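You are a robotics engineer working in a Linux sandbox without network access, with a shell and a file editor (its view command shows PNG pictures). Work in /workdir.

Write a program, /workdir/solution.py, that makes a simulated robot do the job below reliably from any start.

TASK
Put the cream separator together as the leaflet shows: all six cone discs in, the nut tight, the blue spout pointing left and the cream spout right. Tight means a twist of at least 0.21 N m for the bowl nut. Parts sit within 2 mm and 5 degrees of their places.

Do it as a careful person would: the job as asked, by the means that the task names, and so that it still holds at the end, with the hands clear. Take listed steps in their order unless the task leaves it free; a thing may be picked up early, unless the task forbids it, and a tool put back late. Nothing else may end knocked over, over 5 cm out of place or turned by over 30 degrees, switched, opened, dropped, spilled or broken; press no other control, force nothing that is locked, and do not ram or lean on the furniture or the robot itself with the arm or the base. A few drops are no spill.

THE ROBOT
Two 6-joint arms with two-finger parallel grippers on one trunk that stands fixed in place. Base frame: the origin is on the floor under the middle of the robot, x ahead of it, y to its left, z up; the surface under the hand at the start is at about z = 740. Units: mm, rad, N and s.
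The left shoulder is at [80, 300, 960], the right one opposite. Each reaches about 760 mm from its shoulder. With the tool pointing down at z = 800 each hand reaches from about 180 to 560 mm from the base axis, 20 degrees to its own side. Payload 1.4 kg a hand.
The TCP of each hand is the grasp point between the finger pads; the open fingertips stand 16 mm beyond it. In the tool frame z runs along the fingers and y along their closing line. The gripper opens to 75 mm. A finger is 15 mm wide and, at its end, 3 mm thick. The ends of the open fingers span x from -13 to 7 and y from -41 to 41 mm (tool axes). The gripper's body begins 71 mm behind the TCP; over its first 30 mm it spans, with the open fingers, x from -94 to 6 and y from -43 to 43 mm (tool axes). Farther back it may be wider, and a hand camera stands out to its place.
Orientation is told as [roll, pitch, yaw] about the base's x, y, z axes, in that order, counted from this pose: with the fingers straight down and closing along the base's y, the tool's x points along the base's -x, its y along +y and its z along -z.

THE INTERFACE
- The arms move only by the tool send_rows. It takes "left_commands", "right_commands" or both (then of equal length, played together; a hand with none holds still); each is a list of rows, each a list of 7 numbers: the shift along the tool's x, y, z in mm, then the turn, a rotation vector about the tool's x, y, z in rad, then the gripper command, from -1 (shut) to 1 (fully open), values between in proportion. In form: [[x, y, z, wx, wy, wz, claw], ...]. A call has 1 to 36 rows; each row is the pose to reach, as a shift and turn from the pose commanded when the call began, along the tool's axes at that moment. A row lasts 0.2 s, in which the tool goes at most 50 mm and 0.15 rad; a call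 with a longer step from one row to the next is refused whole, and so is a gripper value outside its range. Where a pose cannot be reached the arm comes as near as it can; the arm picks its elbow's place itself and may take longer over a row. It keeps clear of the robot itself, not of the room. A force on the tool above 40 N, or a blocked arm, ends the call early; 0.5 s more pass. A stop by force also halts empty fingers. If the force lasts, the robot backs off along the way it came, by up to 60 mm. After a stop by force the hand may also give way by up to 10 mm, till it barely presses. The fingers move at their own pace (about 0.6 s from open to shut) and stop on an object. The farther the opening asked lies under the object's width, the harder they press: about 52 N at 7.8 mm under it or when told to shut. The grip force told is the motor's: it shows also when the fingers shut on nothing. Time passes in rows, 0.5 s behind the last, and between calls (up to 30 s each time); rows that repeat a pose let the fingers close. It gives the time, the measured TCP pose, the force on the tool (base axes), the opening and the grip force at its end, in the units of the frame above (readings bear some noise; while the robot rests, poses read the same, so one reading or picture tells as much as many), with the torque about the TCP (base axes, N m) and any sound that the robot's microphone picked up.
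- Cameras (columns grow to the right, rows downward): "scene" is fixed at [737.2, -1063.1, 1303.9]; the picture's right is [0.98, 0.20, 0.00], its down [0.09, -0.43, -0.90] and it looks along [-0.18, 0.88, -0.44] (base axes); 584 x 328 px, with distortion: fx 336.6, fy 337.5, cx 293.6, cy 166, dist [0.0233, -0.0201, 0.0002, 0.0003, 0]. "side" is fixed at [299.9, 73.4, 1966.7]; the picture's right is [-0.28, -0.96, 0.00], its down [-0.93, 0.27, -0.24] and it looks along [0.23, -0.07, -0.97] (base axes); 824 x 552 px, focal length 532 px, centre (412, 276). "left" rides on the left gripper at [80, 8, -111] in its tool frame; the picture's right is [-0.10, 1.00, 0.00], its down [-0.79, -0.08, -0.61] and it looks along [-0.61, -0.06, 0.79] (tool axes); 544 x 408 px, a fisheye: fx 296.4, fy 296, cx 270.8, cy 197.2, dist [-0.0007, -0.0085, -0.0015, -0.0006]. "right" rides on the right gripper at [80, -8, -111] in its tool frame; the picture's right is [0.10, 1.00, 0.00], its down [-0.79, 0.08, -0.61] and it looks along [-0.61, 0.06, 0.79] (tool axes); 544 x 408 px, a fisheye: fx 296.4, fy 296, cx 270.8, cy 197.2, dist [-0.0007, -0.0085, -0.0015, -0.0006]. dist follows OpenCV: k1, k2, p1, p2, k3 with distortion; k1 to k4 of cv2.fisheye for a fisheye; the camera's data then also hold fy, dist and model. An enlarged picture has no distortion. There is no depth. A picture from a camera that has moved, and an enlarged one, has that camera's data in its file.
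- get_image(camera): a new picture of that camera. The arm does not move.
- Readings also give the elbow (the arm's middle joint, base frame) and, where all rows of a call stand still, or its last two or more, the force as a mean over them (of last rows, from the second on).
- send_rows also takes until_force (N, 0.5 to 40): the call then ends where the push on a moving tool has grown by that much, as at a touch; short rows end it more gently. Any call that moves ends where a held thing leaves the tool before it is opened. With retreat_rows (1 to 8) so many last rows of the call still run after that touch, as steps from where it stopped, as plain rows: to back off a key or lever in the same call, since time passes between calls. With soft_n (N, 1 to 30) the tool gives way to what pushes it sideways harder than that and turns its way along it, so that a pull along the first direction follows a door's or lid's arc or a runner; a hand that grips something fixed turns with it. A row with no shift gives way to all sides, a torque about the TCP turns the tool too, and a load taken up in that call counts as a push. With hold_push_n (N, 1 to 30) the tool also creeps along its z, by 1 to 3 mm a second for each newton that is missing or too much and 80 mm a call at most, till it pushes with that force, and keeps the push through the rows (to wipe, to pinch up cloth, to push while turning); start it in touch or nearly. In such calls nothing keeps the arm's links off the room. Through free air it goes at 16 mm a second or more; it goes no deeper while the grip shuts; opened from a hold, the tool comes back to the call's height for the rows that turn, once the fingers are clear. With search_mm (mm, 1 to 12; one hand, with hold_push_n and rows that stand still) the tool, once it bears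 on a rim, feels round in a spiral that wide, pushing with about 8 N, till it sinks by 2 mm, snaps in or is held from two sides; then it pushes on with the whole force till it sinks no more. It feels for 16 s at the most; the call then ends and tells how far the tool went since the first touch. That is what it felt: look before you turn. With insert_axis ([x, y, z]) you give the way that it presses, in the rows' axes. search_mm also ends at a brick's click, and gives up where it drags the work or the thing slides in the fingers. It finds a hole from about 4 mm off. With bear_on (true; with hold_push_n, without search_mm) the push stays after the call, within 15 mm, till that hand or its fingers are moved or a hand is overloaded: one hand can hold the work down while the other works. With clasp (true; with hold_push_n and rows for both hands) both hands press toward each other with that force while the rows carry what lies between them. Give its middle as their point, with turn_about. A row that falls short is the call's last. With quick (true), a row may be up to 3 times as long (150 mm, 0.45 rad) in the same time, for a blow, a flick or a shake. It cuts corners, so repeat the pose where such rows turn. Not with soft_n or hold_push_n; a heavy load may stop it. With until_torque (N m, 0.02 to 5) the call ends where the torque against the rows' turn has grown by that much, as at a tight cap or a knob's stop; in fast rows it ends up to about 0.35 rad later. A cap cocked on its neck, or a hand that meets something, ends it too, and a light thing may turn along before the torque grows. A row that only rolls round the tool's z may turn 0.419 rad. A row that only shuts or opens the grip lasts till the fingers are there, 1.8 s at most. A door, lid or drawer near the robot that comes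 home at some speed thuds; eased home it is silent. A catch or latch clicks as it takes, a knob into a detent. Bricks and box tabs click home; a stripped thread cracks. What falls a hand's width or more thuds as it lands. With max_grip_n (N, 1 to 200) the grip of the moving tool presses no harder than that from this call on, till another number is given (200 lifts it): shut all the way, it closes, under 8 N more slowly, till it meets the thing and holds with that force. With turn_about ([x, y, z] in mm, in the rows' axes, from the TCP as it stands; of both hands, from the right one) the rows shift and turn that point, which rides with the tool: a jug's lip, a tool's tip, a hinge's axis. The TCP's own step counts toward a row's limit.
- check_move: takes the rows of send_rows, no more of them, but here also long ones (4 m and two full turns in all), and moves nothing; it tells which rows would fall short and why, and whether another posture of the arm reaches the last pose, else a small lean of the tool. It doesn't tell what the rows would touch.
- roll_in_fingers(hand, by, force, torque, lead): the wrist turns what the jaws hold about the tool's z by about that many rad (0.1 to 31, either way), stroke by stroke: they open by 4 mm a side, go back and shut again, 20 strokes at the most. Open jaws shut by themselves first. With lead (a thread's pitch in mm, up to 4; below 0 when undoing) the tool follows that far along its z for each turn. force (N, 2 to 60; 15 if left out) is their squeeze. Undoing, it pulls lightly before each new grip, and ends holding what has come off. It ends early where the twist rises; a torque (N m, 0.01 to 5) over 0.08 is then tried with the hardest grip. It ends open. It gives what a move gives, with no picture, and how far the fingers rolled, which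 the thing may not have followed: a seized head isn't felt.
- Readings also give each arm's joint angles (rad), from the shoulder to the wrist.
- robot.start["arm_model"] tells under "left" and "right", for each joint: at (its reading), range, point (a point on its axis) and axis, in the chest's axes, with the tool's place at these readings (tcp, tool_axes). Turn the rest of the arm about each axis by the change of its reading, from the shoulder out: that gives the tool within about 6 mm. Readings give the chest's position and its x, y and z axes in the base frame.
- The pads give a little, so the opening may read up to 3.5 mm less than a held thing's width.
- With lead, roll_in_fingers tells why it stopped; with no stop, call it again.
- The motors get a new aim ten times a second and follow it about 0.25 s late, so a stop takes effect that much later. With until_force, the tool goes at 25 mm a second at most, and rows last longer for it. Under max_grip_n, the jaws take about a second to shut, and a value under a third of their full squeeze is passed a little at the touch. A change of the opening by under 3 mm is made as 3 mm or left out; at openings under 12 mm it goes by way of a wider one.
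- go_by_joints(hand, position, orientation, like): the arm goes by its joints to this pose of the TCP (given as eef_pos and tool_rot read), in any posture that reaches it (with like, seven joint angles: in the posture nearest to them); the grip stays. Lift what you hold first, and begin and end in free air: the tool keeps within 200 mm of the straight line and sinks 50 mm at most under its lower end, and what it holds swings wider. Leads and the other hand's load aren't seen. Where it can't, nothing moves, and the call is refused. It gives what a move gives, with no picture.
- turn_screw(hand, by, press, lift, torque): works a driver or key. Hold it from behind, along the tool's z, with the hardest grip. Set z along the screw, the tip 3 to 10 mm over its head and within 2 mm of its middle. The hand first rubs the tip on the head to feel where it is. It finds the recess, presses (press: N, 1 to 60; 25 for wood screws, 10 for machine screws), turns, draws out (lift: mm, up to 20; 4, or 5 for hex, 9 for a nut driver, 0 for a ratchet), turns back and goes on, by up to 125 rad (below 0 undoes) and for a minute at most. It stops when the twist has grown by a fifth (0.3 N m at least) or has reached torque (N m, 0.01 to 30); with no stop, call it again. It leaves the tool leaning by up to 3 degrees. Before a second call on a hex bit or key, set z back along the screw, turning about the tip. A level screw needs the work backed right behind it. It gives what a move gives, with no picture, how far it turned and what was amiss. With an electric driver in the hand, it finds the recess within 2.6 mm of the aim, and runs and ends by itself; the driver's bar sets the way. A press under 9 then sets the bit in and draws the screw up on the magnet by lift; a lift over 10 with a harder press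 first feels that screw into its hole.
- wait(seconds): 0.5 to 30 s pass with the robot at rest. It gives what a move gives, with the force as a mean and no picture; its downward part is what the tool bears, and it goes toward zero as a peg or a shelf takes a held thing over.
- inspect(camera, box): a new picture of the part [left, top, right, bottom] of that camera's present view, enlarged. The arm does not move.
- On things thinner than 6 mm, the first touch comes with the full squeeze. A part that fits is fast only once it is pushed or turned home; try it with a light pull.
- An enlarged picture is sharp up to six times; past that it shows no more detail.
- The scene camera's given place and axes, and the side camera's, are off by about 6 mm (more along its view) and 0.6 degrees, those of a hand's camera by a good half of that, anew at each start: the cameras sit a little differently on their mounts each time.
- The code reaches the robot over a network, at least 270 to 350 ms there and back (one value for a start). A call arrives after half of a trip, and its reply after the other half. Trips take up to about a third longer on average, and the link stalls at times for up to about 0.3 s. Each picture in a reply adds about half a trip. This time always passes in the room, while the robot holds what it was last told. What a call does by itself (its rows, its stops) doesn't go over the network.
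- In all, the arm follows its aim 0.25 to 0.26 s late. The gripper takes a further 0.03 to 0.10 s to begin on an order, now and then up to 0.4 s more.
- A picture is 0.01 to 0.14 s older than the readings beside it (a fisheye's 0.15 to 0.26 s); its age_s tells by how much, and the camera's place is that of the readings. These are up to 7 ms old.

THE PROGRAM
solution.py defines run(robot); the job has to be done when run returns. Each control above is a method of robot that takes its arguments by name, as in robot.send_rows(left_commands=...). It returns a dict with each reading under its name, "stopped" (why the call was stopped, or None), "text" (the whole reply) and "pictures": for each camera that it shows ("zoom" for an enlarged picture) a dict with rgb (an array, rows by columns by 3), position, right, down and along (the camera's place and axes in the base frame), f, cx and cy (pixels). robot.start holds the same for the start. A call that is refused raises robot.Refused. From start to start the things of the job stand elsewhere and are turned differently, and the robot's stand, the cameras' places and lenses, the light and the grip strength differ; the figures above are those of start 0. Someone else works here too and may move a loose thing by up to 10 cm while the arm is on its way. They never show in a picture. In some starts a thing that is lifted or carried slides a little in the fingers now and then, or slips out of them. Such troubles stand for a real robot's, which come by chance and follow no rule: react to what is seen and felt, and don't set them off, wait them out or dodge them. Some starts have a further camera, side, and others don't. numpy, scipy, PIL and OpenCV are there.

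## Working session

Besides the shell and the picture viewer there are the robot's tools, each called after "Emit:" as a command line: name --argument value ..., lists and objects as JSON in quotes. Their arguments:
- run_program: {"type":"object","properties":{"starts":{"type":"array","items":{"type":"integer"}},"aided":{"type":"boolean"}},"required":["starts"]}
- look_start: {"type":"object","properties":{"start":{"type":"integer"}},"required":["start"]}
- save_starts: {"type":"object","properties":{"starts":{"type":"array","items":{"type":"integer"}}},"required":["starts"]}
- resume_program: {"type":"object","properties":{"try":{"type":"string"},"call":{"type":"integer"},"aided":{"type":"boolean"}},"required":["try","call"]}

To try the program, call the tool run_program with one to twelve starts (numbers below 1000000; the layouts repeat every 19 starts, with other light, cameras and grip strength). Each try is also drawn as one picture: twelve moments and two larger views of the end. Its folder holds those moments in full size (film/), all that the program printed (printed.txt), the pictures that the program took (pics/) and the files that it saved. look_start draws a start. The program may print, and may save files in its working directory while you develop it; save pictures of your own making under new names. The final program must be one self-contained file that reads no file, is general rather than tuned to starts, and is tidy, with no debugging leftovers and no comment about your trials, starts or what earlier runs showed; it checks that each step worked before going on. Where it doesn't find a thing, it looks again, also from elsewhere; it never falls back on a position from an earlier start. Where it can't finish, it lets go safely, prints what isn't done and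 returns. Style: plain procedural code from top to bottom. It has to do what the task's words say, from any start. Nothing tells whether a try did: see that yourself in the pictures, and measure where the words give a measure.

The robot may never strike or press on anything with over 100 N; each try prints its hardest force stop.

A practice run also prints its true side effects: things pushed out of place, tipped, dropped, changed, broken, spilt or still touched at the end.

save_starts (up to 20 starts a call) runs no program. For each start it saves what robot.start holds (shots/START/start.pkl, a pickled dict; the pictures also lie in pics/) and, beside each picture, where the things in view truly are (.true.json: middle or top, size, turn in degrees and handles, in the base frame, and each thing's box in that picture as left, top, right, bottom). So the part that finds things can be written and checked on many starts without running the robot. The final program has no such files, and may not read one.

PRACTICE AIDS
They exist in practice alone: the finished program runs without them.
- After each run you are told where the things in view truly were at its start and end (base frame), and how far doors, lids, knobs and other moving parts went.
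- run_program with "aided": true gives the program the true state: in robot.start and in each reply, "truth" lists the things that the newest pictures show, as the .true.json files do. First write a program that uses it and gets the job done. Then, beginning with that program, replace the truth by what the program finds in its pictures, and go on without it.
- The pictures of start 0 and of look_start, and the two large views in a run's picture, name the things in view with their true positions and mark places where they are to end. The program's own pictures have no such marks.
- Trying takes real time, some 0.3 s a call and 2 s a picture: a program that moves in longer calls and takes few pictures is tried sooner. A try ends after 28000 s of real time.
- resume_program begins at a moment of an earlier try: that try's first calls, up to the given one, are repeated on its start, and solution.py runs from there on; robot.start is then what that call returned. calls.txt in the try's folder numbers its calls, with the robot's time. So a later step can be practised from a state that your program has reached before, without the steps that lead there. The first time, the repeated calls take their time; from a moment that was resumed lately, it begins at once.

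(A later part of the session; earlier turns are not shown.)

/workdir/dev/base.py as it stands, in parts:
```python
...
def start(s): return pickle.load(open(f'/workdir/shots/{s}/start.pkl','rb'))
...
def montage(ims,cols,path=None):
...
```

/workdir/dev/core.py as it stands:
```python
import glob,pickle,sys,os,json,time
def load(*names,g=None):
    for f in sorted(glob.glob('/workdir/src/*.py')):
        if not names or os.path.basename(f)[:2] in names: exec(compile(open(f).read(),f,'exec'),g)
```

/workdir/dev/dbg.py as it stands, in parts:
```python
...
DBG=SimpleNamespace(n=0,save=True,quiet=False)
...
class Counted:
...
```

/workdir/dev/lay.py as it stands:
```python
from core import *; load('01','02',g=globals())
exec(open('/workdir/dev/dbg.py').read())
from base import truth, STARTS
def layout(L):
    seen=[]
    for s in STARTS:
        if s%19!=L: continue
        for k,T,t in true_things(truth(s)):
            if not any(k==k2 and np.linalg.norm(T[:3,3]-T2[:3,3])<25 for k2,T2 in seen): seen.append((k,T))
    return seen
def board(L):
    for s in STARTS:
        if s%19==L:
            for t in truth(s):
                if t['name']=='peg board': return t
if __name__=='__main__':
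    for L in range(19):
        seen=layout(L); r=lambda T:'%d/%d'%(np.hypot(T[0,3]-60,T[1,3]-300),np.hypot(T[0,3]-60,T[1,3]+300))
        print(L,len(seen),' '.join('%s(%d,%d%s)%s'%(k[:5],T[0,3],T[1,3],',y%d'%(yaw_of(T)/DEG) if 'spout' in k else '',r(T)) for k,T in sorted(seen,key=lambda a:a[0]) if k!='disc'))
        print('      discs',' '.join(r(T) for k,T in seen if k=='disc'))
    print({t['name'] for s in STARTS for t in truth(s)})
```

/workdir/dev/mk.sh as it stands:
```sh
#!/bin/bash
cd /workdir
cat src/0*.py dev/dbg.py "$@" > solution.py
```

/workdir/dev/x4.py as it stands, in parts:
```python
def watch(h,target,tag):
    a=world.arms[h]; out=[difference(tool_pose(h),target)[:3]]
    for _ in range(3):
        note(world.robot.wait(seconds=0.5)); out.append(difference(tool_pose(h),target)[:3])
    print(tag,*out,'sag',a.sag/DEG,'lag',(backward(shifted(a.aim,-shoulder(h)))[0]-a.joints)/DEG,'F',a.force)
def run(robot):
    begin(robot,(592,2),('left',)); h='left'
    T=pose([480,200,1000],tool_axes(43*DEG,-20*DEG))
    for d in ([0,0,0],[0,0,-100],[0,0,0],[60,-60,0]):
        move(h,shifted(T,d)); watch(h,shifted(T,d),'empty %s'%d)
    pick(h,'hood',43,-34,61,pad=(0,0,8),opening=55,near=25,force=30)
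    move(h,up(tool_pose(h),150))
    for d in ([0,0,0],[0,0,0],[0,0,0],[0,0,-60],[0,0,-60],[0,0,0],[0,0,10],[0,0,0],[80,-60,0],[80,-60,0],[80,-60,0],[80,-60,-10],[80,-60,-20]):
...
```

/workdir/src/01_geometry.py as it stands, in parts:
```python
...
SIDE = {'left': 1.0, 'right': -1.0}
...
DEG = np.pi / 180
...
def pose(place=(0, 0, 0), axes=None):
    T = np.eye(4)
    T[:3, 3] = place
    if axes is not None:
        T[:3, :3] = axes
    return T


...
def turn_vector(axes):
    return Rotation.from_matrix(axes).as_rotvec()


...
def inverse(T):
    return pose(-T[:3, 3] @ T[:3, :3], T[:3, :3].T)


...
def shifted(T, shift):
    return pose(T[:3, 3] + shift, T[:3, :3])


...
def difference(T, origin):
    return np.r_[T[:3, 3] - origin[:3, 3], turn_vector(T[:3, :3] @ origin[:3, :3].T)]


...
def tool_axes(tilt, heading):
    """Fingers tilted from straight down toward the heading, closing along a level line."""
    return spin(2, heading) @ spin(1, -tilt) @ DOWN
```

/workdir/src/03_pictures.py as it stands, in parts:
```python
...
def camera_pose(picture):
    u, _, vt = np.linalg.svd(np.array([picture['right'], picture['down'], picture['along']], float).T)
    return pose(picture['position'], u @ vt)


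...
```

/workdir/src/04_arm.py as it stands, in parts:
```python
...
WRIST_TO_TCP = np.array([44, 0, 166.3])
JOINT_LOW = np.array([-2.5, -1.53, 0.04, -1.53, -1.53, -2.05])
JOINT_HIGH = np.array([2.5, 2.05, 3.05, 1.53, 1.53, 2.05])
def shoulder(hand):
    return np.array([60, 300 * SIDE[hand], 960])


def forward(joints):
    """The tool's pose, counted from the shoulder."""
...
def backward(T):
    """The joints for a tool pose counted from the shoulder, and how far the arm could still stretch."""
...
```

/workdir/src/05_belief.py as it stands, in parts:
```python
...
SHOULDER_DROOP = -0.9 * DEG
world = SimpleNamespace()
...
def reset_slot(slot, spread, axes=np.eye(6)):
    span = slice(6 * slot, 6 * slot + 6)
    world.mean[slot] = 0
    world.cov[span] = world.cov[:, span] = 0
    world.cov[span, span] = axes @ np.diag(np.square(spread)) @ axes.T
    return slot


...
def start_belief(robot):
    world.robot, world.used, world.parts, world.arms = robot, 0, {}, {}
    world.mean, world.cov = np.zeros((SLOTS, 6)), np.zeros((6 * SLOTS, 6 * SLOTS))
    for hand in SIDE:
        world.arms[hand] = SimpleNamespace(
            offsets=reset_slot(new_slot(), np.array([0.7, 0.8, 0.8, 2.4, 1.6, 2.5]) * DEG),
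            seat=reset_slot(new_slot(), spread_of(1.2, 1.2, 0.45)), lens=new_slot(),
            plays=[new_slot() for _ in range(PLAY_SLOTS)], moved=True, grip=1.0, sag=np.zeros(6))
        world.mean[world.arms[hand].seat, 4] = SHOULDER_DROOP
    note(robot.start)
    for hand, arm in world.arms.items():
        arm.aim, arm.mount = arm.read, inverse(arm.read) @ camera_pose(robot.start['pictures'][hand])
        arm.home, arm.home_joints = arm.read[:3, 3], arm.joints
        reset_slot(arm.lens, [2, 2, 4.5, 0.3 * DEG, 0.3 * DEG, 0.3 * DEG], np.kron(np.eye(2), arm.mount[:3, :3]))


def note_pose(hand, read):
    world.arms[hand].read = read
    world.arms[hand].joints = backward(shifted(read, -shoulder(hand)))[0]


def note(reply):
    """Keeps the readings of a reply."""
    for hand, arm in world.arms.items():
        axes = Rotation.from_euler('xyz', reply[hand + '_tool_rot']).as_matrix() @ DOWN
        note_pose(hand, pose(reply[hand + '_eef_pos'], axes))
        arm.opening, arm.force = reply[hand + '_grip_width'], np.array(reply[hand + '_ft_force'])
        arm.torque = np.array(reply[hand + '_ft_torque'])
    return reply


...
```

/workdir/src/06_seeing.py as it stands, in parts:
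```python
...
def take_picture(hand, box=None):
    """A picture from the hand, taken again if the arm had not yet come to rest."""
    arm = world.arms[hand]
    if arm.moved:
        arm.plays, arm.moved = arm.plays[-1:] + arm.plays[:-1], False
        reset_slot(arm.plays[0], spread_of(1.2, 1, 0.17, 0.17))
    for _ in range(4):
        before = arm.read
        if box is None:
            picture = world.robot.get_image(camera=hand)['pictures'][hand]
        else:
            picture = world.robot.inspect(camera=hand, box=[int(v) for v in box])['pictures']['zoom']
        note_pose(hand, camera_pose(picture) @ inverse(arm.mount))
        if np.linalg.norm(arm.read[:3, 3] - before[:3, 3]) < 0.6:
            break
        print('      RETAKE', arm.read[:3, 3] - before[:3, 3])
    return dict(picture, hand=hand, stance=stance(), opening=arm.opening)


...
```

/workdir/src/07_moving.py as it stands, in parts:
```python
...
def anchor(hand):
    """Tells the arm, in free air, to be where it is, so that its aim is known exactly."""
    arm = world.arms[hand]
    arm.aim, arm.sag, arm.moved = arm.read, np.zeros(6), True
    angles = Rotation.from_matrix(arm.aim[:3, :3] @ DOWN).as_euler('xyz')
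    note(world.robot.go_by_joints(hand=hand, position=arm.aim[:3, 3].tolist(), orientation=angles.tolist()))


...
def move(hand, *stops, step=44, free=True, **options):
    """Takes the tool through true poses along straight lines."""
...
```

Emit:
run_program --starts '[31,32,33,34,35,36,37]'

```text
start 31: the program ran to its end; ended at 32 s after 18 calls; force stops 0; side effects: none; picture: runs/026_start31/film.png
truly, at the start (base frame, mm): sealing ring middle [445.0, 375.0, 762.0], turned -89.0 degrees; cone disc middle [448.0, 287.0, 769.0], turned -89.0 degrees; cone disc middle [450.0, 199.0, 769.0], turned -89.0 degrees; cone disc middle [452.0, 111.0, 769.0], turned -89.0 degrees; cone disc middle [535.0, 377.0, 769.0], turned -89.0 degrees; cone disc middle [537.0, 289.0, 769.0], turned -89.0 degrees; cone disc middle [540.0, 201.0, 769.0], turned -89.0 degrees; necked disc middle [542.0, 113.0, 778.0], turned -89.0 degrees; bowl hood middle [534.0, -31.0, 773.0], turned 47.0 degrees; milk spout middle [711.0, 224.0, 770.0], turned -100.0 degrees; cream spout middle [499.0, -287.0, 761.0], turned -92.0 degrees; float chamber middle [787.0, -141.0, 768.0], turned 139.0 degrees; float middle [522.0, -534.0, 752.0], turned 151.0 degrees; milk can middle [745.0, -393.0, 783.0], turned 37.0 degrees; bowl nut middle [448.0, -149.0, 746.0], turned 48.0 degrees; peg board middle [494.0, 244.0, 760.0], turned -89.0 degrees
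truly, at the end (base frame, mm): sealing ring middle [445.0, 375.0, 762.0], turned -89.0 degrees; cone disc middle [448.0, 287.0, 769.0], turned -89.0 degrees; cone disc middle [450.0, 199.0, 769.0], turned -89.0 degrees; cone disc middle [452.0, 111.0, 769.0], turned -89.0 degrees; cone disc middle [535.0, 377.0, 769.0], turned -89.0 degrees; cone disc middle [537.0, 289.0, 769.0], turned -89.0 degrees; cone disc middle [540.0, 201.0, 769.0], turned -89.0 degrees; necked disc middle [542.0, 113.0, 778.0], turned -89.0 degrees; bowl hood middle [534.0, -31.0, 773.0], turned 47.0 degrees; milk spout middle [711.0, 224.0, 770.0], turned -100.0 degrees; cream spout middle [499.0, -287.0, 761.0], turned -92.0 degrees; float chamber middle [787.0, -141.0, 768.0], turned 139.0 degrees; float middle [522.0, -534.0, 752.0], turned 151.0 degrees; milk can middle [745.0, -393.0, 783.0], turned 37.0 degrees; bowl nut middle [448.0, -149.0, 746.0], turned 48.0 degrees; peg board middle [494.0, 244.0, 760.0], turned -89.0 degrees
      RETAKE [-0.8  0.7 -0.1]
      RETAKE [-0.6 -0.1 -0.3]
      RETAKE [ 0.5  0.  -0.4]
      RETAKE [ 0.7  0.2 -0.4]
real 20.60892605781555

start 32: the program ran to its end; ended at 30 s after 16 calls; force stops 0; side effects: none; picture: runs/026_start32/film.png
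truly, at the start (base frame, mm): sealing ring middle [448.0, 458.0, 762.0], turned -87.0 degrees; cone disc middle [453.0, 370.0, 769.0], turned -87.0 degrees; cone disc middle [458.0, 282.0, 769.0], turned -87.0 degrees; cone disc middle [463.0, 194.0, 769.0], turned -87.0 degrees; cone disc middle [538.0, 463.0, 769.0], turned -87.0 degrees; cone disc middle [543.0, 375.0, 769.0], turned -87.0 degrees; cone disc middle [548.0, 287.0, 769.0], turned -87.0 degrees; necked disc middle [553.0, 199.0, 778.0], turned -87.0 degrees; bowl hood middle [524.0, 94.0, 773.0], turned 72.0 degrees; milk spout middle [691.0, 263.0, 770.0], turned 89.0 degrees; cream spout middle [485.0, -105.0, 761.0], turned -175.0 degrees; float chamber middle [679.0, -119.0, 768.0], turned -9.0 degrees; float middle [517.0, -268.0, 752.0], turned 162.0 degrees; milk can middle [751.0, -413.0, 783.0], turned 18.0 degrees; bowl nut middle [574.0, -1.0, 746.0], turned -18.0 degrees; peg board middle [500.0, 328.0, 760.0], turned -87.0 degrees
truly, at the end (base frame, mm): sealing ring middle [448.0, 458.0, 762.0], turned -87.0 degrees; cone disc middle [453.0, 370.0, 769.0], turned -87.0 degrees; cone disc middle [458.0, 282.0, 769.0], turned -87.0 degrees; cone disc middle [463.0, 194.0, 769.0], turned -87.0 degrees; cone disc middle [538.0, 463.0, 769.0], turned -87.0 degrees; cone disc middle [543.0, 375.0, 769.0], turned -87.0 degrees; cone disc middle [548.0, 287.0, 769.0], turned -87.0 degrees; necked disc middle [553.0, 199.0, 778.0], turned -87.0 degrees; bowl hood middle [524.0, 94.0, 773.0], turned 72.0 degrees; milk spout middle [691.0, 263.0, 770.0], turned 89.0 degrees; cream spout middle [485.0, -105.0, 761.0], turned -175.0 degrees; float chamber middle [679.0, -119.0, 768.0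], turned -9.0 degrees; float middle [517.0, -268.0, 752.0], turned 162.0 degrees; milk can middle [751.0, -413.0, 783.0], turned 18.0 degrees; bowl nut middle [574.0, -1.0, 746.0], turned -18.0 degrees; peg board middle [500.0, 328.0, 760.0], turned -87.0 degrees
      RETAKE [ 0.8  0.9 -0.4]
      RETAKE [ 0.4  0.4 -0.5]
real 15.930262327194214

start 33: the program ran to its end; ended at 31 s after 15 calls; force stops 0; side effects: none; picture: runs/026_start33/film.png
truly, at the start (base frame, mm): sealing ring middle [399.0, 332.0, 762.0], turned -88.0 degrees; cone disc middle [403.0, 244.0, 769.0], turned -88.0 degrees; cone disc middle [406.0, 156.0, 769.0], turned -88.0 degrees; cone disc middle [409.0, 68.0, 769.0], turned -88.0 degrees; cone disc middle [489.0, 335.0, 769.0], turned -88.0 degrees; cone disc middle [493.0, 247.0, 769.0], turned -88.0 degrees; cone disc middle [496.0, 159.0, 769.0], turned -88.0 degrees; necked disc middle [499.0, 71.0, 778.0], turned -88.0 degrees; bowl hood middle [490.0, -63.0, 773.0], turned -156.0 degrees; milk spout middle [640.0, 56.0, 770.0], turned -89.0 degrees; cream spout middle [461.0, -297.0, 761.0], turned -95.0 degrees; float chamber middle [653.0, -261.0, 768.0], turned 20.0 degrees; float middle [366.0, -479.0, 752.0], turned -73.0 degrees; milk can middle [586.0, -554.0, 783.0], turned 12.0 degrees; bowl nut middle [483.0, -146.0, 746.0], turned -9.0 degrees; peg board middle [449.0, 202.0, 760.0], turned -88.0 degrees
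truly, at the end (base frame, mm): sealing ring middle [399.0, 332.0, 762.0], turned -88.0 degrees; cone disc middle [403.0, 244.0, 769.0], turned -88.0 degrees; cone disc middle [406.0, 156.0, 769.0], turned -88.0 degrees; cone disc middle [409.0, 68.0, 769.0], turned -88.0 degrees; cone disc middle [489.0, 335.0, 769.0], turned -88.0 degrees; cone disc middle [493.0, 247.0, 769.0], turned -88.0 degrees; cone disc middle [496.0, 159.0, 769.0], turned -88.0 degrees; necked disc middle [499.0, 71.0, 778.0], turned -88.0 degrees; bowl hood middle [490.0, -63.0, 773.0], turned -156.0 degrees; milk spout middle [640.0, 56.0, 770.0], turned -89.0 degrees; cream spout middle [461.0, -297.0, 761.0], turned -95.0 degrees; float chamber middle [653.0, -261.0, 768.0], turned 20.0 degrees; float middle [366.0, -479.0, 752.0], turned -73.0 degrees; milk can middle [586.0, -554.0, 783.0], turned 12.0 degrees; bowl nut middle [483.0, -146.0, 746.0], turned -9.0 degrees; peg board middle [449.0, 202.0, 760.0], turned -88.0 degrees
      RETAKE [-0.2 -0.3  0.5]
real 16.737228631973267

start 34: the program ran to its end; ended at 33 s after 19 calls; force stops 0; side effects: none; picture: runs/026_start34/film.png
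truly, at the start (base frame, mm): sealing ring middle [471.0, 361.0, 762.0], turned -93.0 degrees; cone disc middle [466.0, 273.0, 769.0], turned -93.0 degrees; cone disc middle [462.0, 186.0, 769.0], turned -93.0 degrees; cone disc middle [458.0, 98.0, 769.0], turned -93.0 degrees; cone disc middle [561.0, 357.0, 769.0], turned -93.0 degrees; cone disc middle [556.0, 269.0, 769.0], turned -93.0 degrees; cone disc middle [552.0, 181.0, 769.0], turned -93.0 degrees; necked disc middle [548.0, 93.0, 778.0], turned -93.0 degrees; bowl hood middle [467.0, -4.0, 773.0], turned -101.0 degrees; milk spout middle [704.0, 206.0, 770.0], turned -108.0 degrees; cream spout middle [500.0, -237.0, 761.0], turned -90.0 degrees; float chamber middle [706.0, -194.0, 768.0], turned 79.0 degrees; float middle [478.0, -410.0, 752.0], turned -14.0 degrees; milk can middle [744.0, -400.0, 783.0], turned 98.0 degrees; bowl nut middle [529.0, -99.0, 746.0], turned -150.0 degrees; peg board middle [509.0, 227.0, 760.0], turned -93.0 degrees
truly, at the end (base frame, mm): sealing ring middle [471.0, 361.0, 762.0], turned -93.0 degrees; cone disc middle [466.0, 273.0, 769.0], turned -93.0 degrees; cone disc middle [462.0, 186.0, 769.0], turned -93.0 degrees; cone disc middle [458.0, 98.0, 769.0], turned -93.0 degrees; cone disc middle [561.0, 357.0, 769.0], turned -93.0 degrees; cone disc middle [556.0, 269.0, 769.0], turned -93.0 degrees; cone disc middle [552.0, 181.0, 769.0], turned -93.0 degrees; necked disc middle [548.0, 93.0, 778.0], turned -93.0 degrees; bowl hood middle [467.0, -4.0, 773.0], turned -101.0 degrees; milk spout middle [704.0, 206.0, 770.0], turned -108.0 degrees; cream spout middle [500.0, -237.0, 761.0], turned -90.0 degrees; float chamber middle [706.0, -194.0, 768.0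], turned 79.0 degrees; float middle [478.0, -410.0, 752.0], turned -14.0 degrees; milk can middle [744.0, -400.0, 783.0], turned 98.0 degrees; bowl nut middle [529.0, -99.0, 746.0], turned -150.0 degrees; peg board middle [509.0, 227.0, 760.0], turned -93.0 degrees
      RETAKE [-0.1  0.9 -0.3]
      RETAKE [-0.4  0.1 -0.7]
      RETAKE [ 0.2 -0.  -0.6]
      RETAKE [ 0.2 -0.6 -0.4]
      RETAKE [ 0.2 -0.2 -0.6]
real 23.65901255607605

start 35: the program ran to its end; ended at 31 s after 17 calls; force stops 0; side effects: none; picture: runs/026_start35/film.png
truly, at the start (base frame, mm): sealing ring middle [460.0, 315.0, 762.0], turned -90.0 degrees; cone disc middle [460.0, 227.0, 769.0], turned -90.0 degrees; cone disc middle [459.0, 139.0, 769.0], turned -90.0 degrees; cone disc middle [458.0, 51.0, 769.0], turned -90.0 degrees; cone disc middle [550.0, 315.0, 769.0], turned -90.0 degrees; cone disc middle [550.0, 227.0, 769.0], turned -90.0 degrees; cone disc middle [549.0, 139.0, 769.0], turned -90.0 degrees; necked disc middle [548.0, 51.0, 778.0], turned -90.0 degrees; bowl hood middle [504.0, -50.0, 773.0], turned -74.0 degrees; milk spout middle [703.0, 119.0, 770.0], turned -74.0 degrees; cream spout middle [499.0, -261.0, 761.0], turned -88.0 degrees; float chamber middle [687.0, -230.0, 768.0], turned 79.0 degrees; float middle [523.0, -422.0, 752.0], turned 68.0 degrees; milk can middle [713.0, -546.0, 783.0], turned 29.0 degrees; bowl nut middle [418.0, -70.0, 746.0], turned -66.0 degrees; peg board middle [504.0, 183.0, 760.0], turned -90.0 degrees
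truly, at the end (base frame, mm): sealing ring middle [460.0, 315.0, 762.0], turned -90.0 degrees; cone disc middle [460.0, 227.0, 769.0], turned -90.0 degrees; cone disc middle [459.0, 139.0, 769.0], turned -90.0 degrees; cone disc middle [458.0, 51.0, 769.0], turned -90.0 degrees; cone disc middle [550.0, 315.0, 769.0], turned -90.0 degrees; cone disc middle [550.0, 227.0, 769.0], turned -90.0 degrees; cone disc middle [549.0, 139.0, 769.0], turned -90.0 degrees; necked disc middle [548.0, 51.0, 778.0], turned -90.0 degrees; bowl hood middle [504.0, -50.0, 773.0], turned -74.0 degrees; milk spout middle [703.0, 119.0, 770.0], turned -74.0 degrees; cream spout middle [499.0, -261.0, 761.0], turned -88.0 degrees; float chamber middle [687.0, -230.0, 768.0], turned 79.0 degrees; float middle [523.0, -422.0, 752.0], turned 68.0 degrees; milk can middle [713.0, -546.0, 783.0], turned 29.0 degrees; bowl nut middle [418.0, -70.0, 746.0], turned -66.0 degrees; peg board middle [504.0, 183.0, 760.0], turned -90.0 degrees
      RETAKE [ 0.7 -0.1  0.4]
      RETAKE [-1.   0.3  0.3]
      RETAKE [-0.6  0.   0.2]
real 19.68041157722473

start 36: the program ran to its end; ended at 33 s after 18 calls; force stops 0; side effects: none; picture: runs/026_start36/film.png
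truly, at the start (base frame, mm): sealing ring middle [429.0, 230.0, 762.0], turned -91.0 degrees; cone disc middle [427.0, 142.0, 769.0], turned -91.0 degrees; cone disc middle [425.0, 54.0, 769.0], turned -91.0 degrees; cone disc middle [423.0, -34.0, 769.0], turned -91.0 degrees; cone disc middle [519.0, 228.0, 769.0], turned -91.0 degrees; cone disc middle [517.0, 140.0, 769.0], turned -91.0 degrees; cone disc middle [515.0, 52.0, 769.0], turned -91.0 degrees; necked disc middle [513.0, -36.0, 778.0], turned -91.0 degrees; bowl hood middle [461.0, -180.0, 773.0], turned 29.0 degrees; milk spout middle [656.0, 102.0, 770.0], turned 98.0 degrees; cream spout middle [484.0, -338.0, 761.0], turned -159.0 degrees; float chamber middle [728.0, -409.0, 768.0], turned 84.0 degrees; float middle [411.0, -522.0, 752.0], turned -177.0 degrees; milk can middle [583.0, -658.0, 783.0], turned 157.0 degrees; bowl nut middle [367.0, -161.0, 746.0], turned -71.0 degrees; peg board middle [471.0, 97.0, 760.0], turned -91.0 degrees
truly, at the end (base frame, mm): sealing ring middle [429.0, 230.0, 762.0], turned -91.0 degrees; cone disc middle [427.0, 142.0, 769.0], turned -91.0 degrees; cone disc middle [425.0, 54.0, 769.0], turned -91.0 degrees; cone disc middle [423.0, -34.0, 769.0], turned -91.0 degrees; cone disc middle [519.0, 228.0, 769.0], turned -91.0 degrees; cone disc middle [517.0, 140.0, 769.0], turned -91.0 degrees; cone disc middle [515.0, 52.0, 769.0], turned -91.0 degrees; necked disc middle [513.0, -36.0, 778.0], turned -91.0 degrees; bowl hood middle [461.0, -180.0, 773.0], turned 29.0 degrees; milk spout middle [656.0, 102.0, 770.0], turned 98.0 degrees; cream spout middle [484.0, -338.0, 761.0], turned -159.0 degrees; float chamber middle [728.0, -409.0, 768.0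], turned 84.0 degrees; float middle [411.0, -522.0, 752.0], turned -177.0 degrees; milk can middle [583.0, -658.0, 783.0], turned 157.0 degrees; bowl nut middle [367.0, -161.0, 746.0], turned -71.0 degrees; peg board middle [471.0, 97.0, 760.0], turned -91.0 degrees
truly, parts that move: separator crank turns from 0 (shut) to 360 (open) degrees: -0 at the start, -0 to -0 on the way, -0 at the end
      RETAKE [-0.   1.  -0.3]
      RETAKE [-0.3  0.6 -0.7]
      RETAKE [-0.3 -0.5 -0.3]
      RETAKE [ 0.1 -0.1 -0.7]
real 21.433100700378418

start 37: the program ran to its end; ended at 32 s after 17 calls; force stops 0; side effects: none; picture: runs/026_start37/film.png
truly, at the start (base frame, mm): sealing ring middle [416.0, 337.0, 762.0], turned -84.0 degrees; cone disc middle [425.0, 250.0, 769.0], turned -84.0 degrees; cone disc middle [434.0, 162.0, 769.0], turned -84.0 degrees; cone disc middle [442.0, 75.0, 769.0], turned -84.0 degrees; cone disc middle [506.0, 346.0, 769.0], turned -84.0 degrees; cone disc middle [514.0, 259.0, 769.0], turned -84.0 degrees; cone disc middle [523.0, 171.0, 769.0], turned -84.0 degrees; necked disc middle [532.0, 84.0, 778.0], turned -84.0 degrees; bowl hood middle [487.0, -72.0, 773.0], turned -28.0 degrees; milk spout middle [660.0, 46.0, 770.0], turned -87.0 degrees; cream spout middle [425.0, -314.0, 761.0], turned -92.0 degrees; float chamber middle [739.0, -239.0, 768.0], turned -20.0 degrees; float middle [430.0, -468.0, 752.0], turned 76.0 degrees; milk can middle [721.0, -487.0, 783.0], turned -80.0 degrees; bowl nut middle [480.0, -169.0, 746.0], turned 69.0 degrees; peg board middle [474.0, 211.0, 760.0], turned -84.0 degrees
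truly, at the end (base frame, mm): sealing ring middle [416.0, 337.0, 762.0], turned -84.0 degrees; cone disc middle [425.0, 250.0, 769.0], turned -84.0 degrees; cone disc middle [434.0, 162.0, 769.0], turned -84.0 degrees; cone disc middle [442.0, 75.0, 769.0], turned -84.0 degrees; cone disc middle [506.0, 346.0, 769.0], turned -84.0 degrees; cone disc middle [514.0, 259.0, 769.0], turned -84.0 degrees; cone disc middle [523.0, 171.0, 769.0], turned -84.0 degrees; necked disc middle [532.0, 84.0, 778.0], turned -84.0 degrees; bowl hood middle [487.0, -72.0, 773.0], turned -28.0 degrees; milk spout middle [660.0, 46.0, 770.0], turned -87.0 degrees; cream spout middle [425.0, -314.0, 761.0], turned -92.0 degrees; float chamber middle [739.0, -239.0, 768.0], turned -20.0 degrees; float middle [430.0, -468.0, 752.0], turned 76.0 degrees; milk can middle [721.0, -487.0, 783.0], turned -80.0 degrees; bowl nut middle [480.0, -169.0, 746.0], turned 69.0 degrees; peg board middle [474.0, 211.0, 760.0], turned -84.0 degrees
      RETAKE [-0.1 -0.4 -0.5]
      RETAKE [-0.2  0.9 -0.6]
      RETAKE [ 0.1 -0.  -0.8]
real 18.31942057609558
```

```bash
cd /workdir && cat > dev/s2.py <<'E'
def run(robot):
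    start_belief(Counted(robot)); h='left'; a=world.arms[h]; anchor(h); np.set_printoptions(precision=2)
    for x,y,z,tilt,hd in ((350,330,1030,12,15),(340,230,1030,18,-35),(560,200,950,46,-12),(560,200,920,46,-12)):
        move(h,pose([x,y*SIDE[h],z],tool_axes(tilt*DEG,hd*DEG*SIDE[h]))); R=a.read; print('moved',DBG.last['clock'],DBG.last['left_joint angles'])
        for k in range(2):
            p=world.robot.get_image(camera=h)['pictures'][h]; print('   pic',difference(camera_pose(p)@inverse(a.mount),R)*[1,1,1,57,57,57])
        for k in range(3):
            note(world.robot.wait(seconds=0.5)); print('   wait',difference(a.read,R)*[1,1,1,57,57,57],DBG.last['left_joint angles'])
E
dev/mk.sh dev/s2.py
```

```text
(no output)
```

Emit:
run_program --starts '[34]'

```text
start 34: the program ran to its end; ended at 37 s after 25 calls; force stops 0; side effects: none; picture: runs/027_start34/film.png
truly, at the start (base frame, mm): sealing ring middle [471.0, 361.0, 762.0], turned -93.0 degrees; cone disc middle [466.0, 273.0, 769.0], turned -93.0 degrees; cone disc middle [462.0, 186.0, 769.0], turned -93.0 degrees; cone disc middle [458.0, 98.0, 769.0], turned -93.0 degrees; cone disc middle [561.0, 357.0, 769.0], turned -93.0 degrees; cone disc middle [556.0, 269.0, 769.0], turned -93.0 degrees; cone disc middle [552.0, 181.0, 769.0], turned -93.0 degrees; necked disc middle [548.0, 93.0, 778.0], turned -93.0 degrees; bowl hood middle [467.0, -4.0, 773.0], turned -101.0 degrees; milk spout middle [704.0, 206.0, 770.0], turned -108.0 degrees; cream spout middle [500.0, -237.0, 761.0], turned -90.0 degrees; float chamber middle [706.0, -194.0, 768.0], turned 79.0 degrees; float middle [478.0, -410.0, 752.0], turned -14.0 degrees; milk can middle [744.0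, -400.0, 783.0], turned 98.0 degrees; bowl nut middle [529.0, -99.0, 746.0], turned -150.0 degrees; peg board middle [509.0, 227.0, 760.0], turned -93.0 degrees
truly, at the end (base frame, mm): sealing ring middle [471.0, 361.0, 762.0], turned -93.0 degrees; cone disc middle [466.0, 273.0, 769.0], turned -93.0 degrees; cone disc middle [462.0, 186.0, 769.0], turned -93.0 degrees; cone disc middle [458.0, 98.0, 769.0], turned -93.0 degrees; cone disc middle [561.0, 357.0, 769.0], turned -93.0 degrees; cone disc middle [556.0, 269.0, 769.0], turned -93.0 degrees; cone disc middle [552.0, 181.0, 769.0], turned -93.0 degrees; necked disc middle [548.0, 93.0, 778.0], turned -93.0 degrees; bowl hood middle [467.0, -4.0, 773.0], turned -101.0 degrees; milk spout middle [704.0, 206.0, 770.0], turned -108.0 degrees; cream spout middle [500.0, -237.0, 761.0], turned -90.0 degrees; float chamber middle [706.0, -194.0, 768.0], turned 79.0 degrees; float middle [478.0, -410.0, 752.0], turned -14.0 degrees; milk can middle [744.0, -400.0, 783.0], turned 98.0 degrees; bowl nut middle [529.0, -99.0, 746.0], turned -150.0 degrees; peg board middle [509.0, 227.0, 760.0], turned -93.0 degrees
moved 5.0 [-0.103, 0.093, 0.0, 1.51, 1.351, 1.604, 0.152]
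   pic [-0.12 -0.19  0.21  0.05 -0.01 -0.03]
   pic [-0.11 -0.19  0.22  0.05 -0.01 -0.03]
   wait [ 0.    0.1   0.1   0.03 -0.11  0.  ] [-0.105, 0.091, 0.0, 1.51, 1.351, 1.604, 0.152]
   wait [ 0.    0.1   0.2   0.03 -0.11  0.  ] [-0.105, 0.091, 0.0, 1.51, 1.351, 1.604, 0.152]
   wait [ 0.    0.2   0.2   0.03 -0.11  0.  ] [-0.105, 0.091, 0.0, 1.51, 1.351, 1.604, 0.152]
moved 14.9 [0.223, -0.014, 0.0, 1.623, 1.253, 1.454, -0.36]
   pic [-0.27  0.7  -0.14 -0.06  0.09 -0.03]
   pic [-0.27  0.7  -0.14 -0.06  0.09 -0.03]
   wait [-0.1 -0.1 -0.1  0.   0.   0. ] [0.225, -0.014, 0.0, 1.623, 1.253, 1.454, -0.36]
   wait [-0.1 -0.1 -0.1  0.   0.   0. ] [0.225, -0.014, 0.0, 1.623, 1.253, 1.454, -0.36]
   wait [-0.1 -0.1 -0.1  0.   0.   0. ] [0.225, -0.014, 0.0, 1.623, 1.253, 1.454, -0.36]
moved 24.3 [0.194, 0.407, 0.0, 1.618, 0.33, 1.553, -0.01]
   pic [-0.1   0.43 -1.01  0.01 -0.03 -0.05]
   pic [-0.1   0.43 -1.01  0.01 -0.03 -0.05]
   wait [0.1 0.  0.1 0.  0.  0. ] [0.194, 0.407, 0.0, 1.618, 0.33, 1.553, -0.01]
   wait [0.1 0.  0.1 0.  0.  0. ] [0.194, 0.407, 0.0, 1.618, 0.33, 1.553, -0.01]
   wait [0.1 0.  0.1 0.  0.  0. ] [0.194, 0.408, 0.0, 1.618, 0.33, 1.553, -0.01]
moved 31.9 [0.194, 0.436, 0.0, 1.707, 0.209, 1.557, -0.007]
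   pic [-0.08  0.22 -1.18 -0.    0.02 -0.11]
   pic [-0.08  0.22 -1.18  0.    0.02 -0.11]
   wait [ 0.   0.  -0.1  0.   0.   0. ] [0.194, 0.436, 0.0, 1.707, 0.209, 1.557, -0.007]
   wait [ 0.   0.  -0.1  0.   0.   0. ] [0.194, 0.436, 0.0, 1.707, 0.209, 1.557, -0.007]
   wait [ 0.   0.  -0.2  0.   0.   0. ] [0.194, 0.436, 0.0, 1.707, 0.209, 1.557, -0.007]
```

```bash
cd /workdir/dev && cat > bias.py <<'E'
from core import *; load(g=globals())
np.set_printoptions(suppress=True,precision=2,linewidth=170)
allM={'left':[],'right':[]}
for d in sorted(glob.glob('/workdir/runs/02[56]_start*')):
    W,pics=pickle.load(open(d+'/survey.pkl','rb')); L=pickle.load(open(d+'/log.pkl','rb'))
    for i,h in enumerate(SIDE):
        a=W['arms'][h]; allM[h].append(np.r_[a.mount[:3,3],turn_vector(a.mount[:3,:3])/DEG])
        rd=[shifted(forward(a.home_joints),shoulder(h))]+[shifted(forward(l[4]),shoulder(h)) for l in L[3*i:3*i+3]]
        cs=[camera_pose(p) for p in [pics[i]]+pics[2+3*i:5+3*i]]
        M=pose([80,8*SIDE[h],-111],a.mount[:3,:3])
        if d.endswith(('19','20','34','35')): print(d[-2:],h[0],*[difference(r,c@inverse(M))*[1,1,1,57,57,57] for r,c in zip(rd,cs)])
for h in SIDE: print(np.mean(allM[h],0),np.std(allM[h],0))
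E
python bias.py
```

```text
19 l [ 0.77  1.4   0.34  0.   -0.   -0.  ] [0.72 1.37 0.09 0.03 0.03 0.02] [ 0.73  0.99  0.22 -0.04  0.01 -0.08] [ 0.64  1.3   0.59  0.02  0.02 -0.06]
19 r [ 0.98  0.47  0.24 -0.   -0.   -0.  ] [ 0.94  0.28 -0.01  0.09  0.01  0.05] [ 1.32  0.59  0.12  0.06  0.1  -0.03] [1.1  0.16 0.29 0.03 0.11 0.01]
20 l [ 1.89 -0.15  0.45 -0.    0.    0.  ] [1.85 0.1  0.26 0.02 0.05 0.08] [ 1.78 -0.16  0.36  0.12 -0.    0.06] [ 1.99 -0.16  0.5   0.04  0.07  0.07]
20 r [ 0.88 -0.83  0.16  0.    0.   -0.  ] [ 0.75 -0.76  0.23 -0.01  0.    0.03] [ 1.16 -0.67  0.11 -0.07 -0.1  -0.01] [ 0.89 -0.8   0.55 -0.07 -0.03 -0.04]
34 l [-1.28 -0.09  0.66 -0.    0.   -0.  ] [-1.2  -0.26  0.19 -0.05  0.01  0.03] [-1.11 -0.07  0.57  0.05 -0.02  0.02] [-1.02  0.08  0.48 -0.07  0.   -0.05]
34 r [-0.42  0.06  0.12  0.   -0.   -0.  ] [-0.57  0.19  0.64  0.04  0.03  0.06] [-0.64  0.45  0.37 -0.05  0.05  0.02] [-0.66  0.14  0.6  -0.    0.03  0.06]
35 l [ 0.44 -1.56  0.47  0.   -0.   -0.  ] [ 0.04 -1.36  0.12 -0.01  0.05 -0.07] [ 0.36 -1.73  0.28  0.02 -0.04 -0.01] [ 0.36 -1.55  0.47  0.04  0.02 -0.07]
35 r [ 0.02 -0.73  0.36  0.   -0.    0.  ] [ 0.17 -1.02  0.35 -0.07  0.    0.01] [-0.2  -0.63  0.24 -0.02  0.04  0.04] [-0.4  -0.57  0.22  0.04 -0.02  0.02]
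[  80.39    8.23 -110.71  -28.44  -31.34   91.76] [1.06 0.98 0.19 0.04 0.09 0.07]
[  80.34   -7.69 -110.81  -30.56  -27.72   81.09] [0.53 0.58 0.11 0.06 0.08 0.07]
```

```bash
cd /workdir && python - <<'E'
s=open('src/05_belief.py').read()
old=s[s.index("        world.mean[world.arms[hand].seat, 4]"):s.index("def note(reply)")]
new='''    note(robot.start)
    for hand, arm in world.arms.items():
        arm.aim, arm.mount = arm.read, inverse(arm.read) @ camera_pose(robot.start['pictures'][hand])
        arm.home, arm.home_joints = arm.read[:3, 3], arm.joints
        arm.bias = arm.read[:3, :3] @ (CAMERA_ON_HAND * [1, SIDE[hand], 1] - arm.mount[:3, 3])
        arm.mount[:3, 3] = CAMERA_ON_HAND * [1, SIDE[hand], 1]
        reset_slot(arm.lens, [2, 2, 4.5, 0.3 * DEG, 0.3 * DEG, 0.3 * DEG], np.kron(np.eye(2), arm.mount[:3, :3]))
        world.mean[arm.seat] = np.r_[-arm.bias, 0, SHOULDER_DROOP, 0]


'''
s=s.replace(old,new)
s=s.replace("""        note_pose(hand, pose(reply[hand + '_eef_pos'], axes))
""","""        arm.read = pose(reply[hand + '_eef_pos'], axes)
        arm.joints = backward(shifted(arm.read, -shoulder(hand)))[0]
""")
open('src/05_belief.py','w').write(s)
s=open('src/04_arm.py').read()
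s=s.replace("JOINT_LOW =","CAMERA_ON_HAND = np.array([80.3, 8, -110.8])\nJOINT_LOW =")
open('src/04_arm.py','w').write(s)
s=open('src/06_seeing.py').read()
old=s[s.index("    for _ in range(4):\n        before"):s.index("    return dict(picture, hand=hand")]
new='''    for _ in range(3):
        if box is None:
            picture = world.robot.get_image(camera=hand)['pictures'][hand]
        else:
            picture = world.robot.inspect(camera=hand, box=[int(v) for v in box])['pictures']['zoom']
        if np.linalg.norm((arm.read @ arm.mount)[:3, 3] - arm.bias - picture['position']) < 1:
            break
        print('      RETAKE', (arm.read @ arm.mount)[:3, 3] - arm.bias - picture['position'])
        note(world.robot.wait(seconds=0.5))
'''
s=s.replace(old,new)
open('src/06_seeing.py','w').write(s)
E
cat > dev/col.py <<'E'
# colours of the parts, with the truth as seed
from core import *; load(g=globals())
exec(open('/workdir/dev/dbg.py').read())
from lay import layout
from base import montage
DBG.save=False; DBG.quiet=True
ims=[]
for d in sorted(glob.glob('/workdir/runs/02[56]_start*'))[:18]:
    W,pics=pickle.load(open(d+'/survey.pkl','rb'))
    ims.append(cv2.resize(np.ascontiguousarray(pics[7]['rgb'][::-1,::-1][90:]),None,fx=.62,fy=.62,interpolation=cv2.INTER_AREA))
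montage(ims,4,'/workdir/tmp/a.png')
E
cd dev && python col.py
```

```text
(no output)
```

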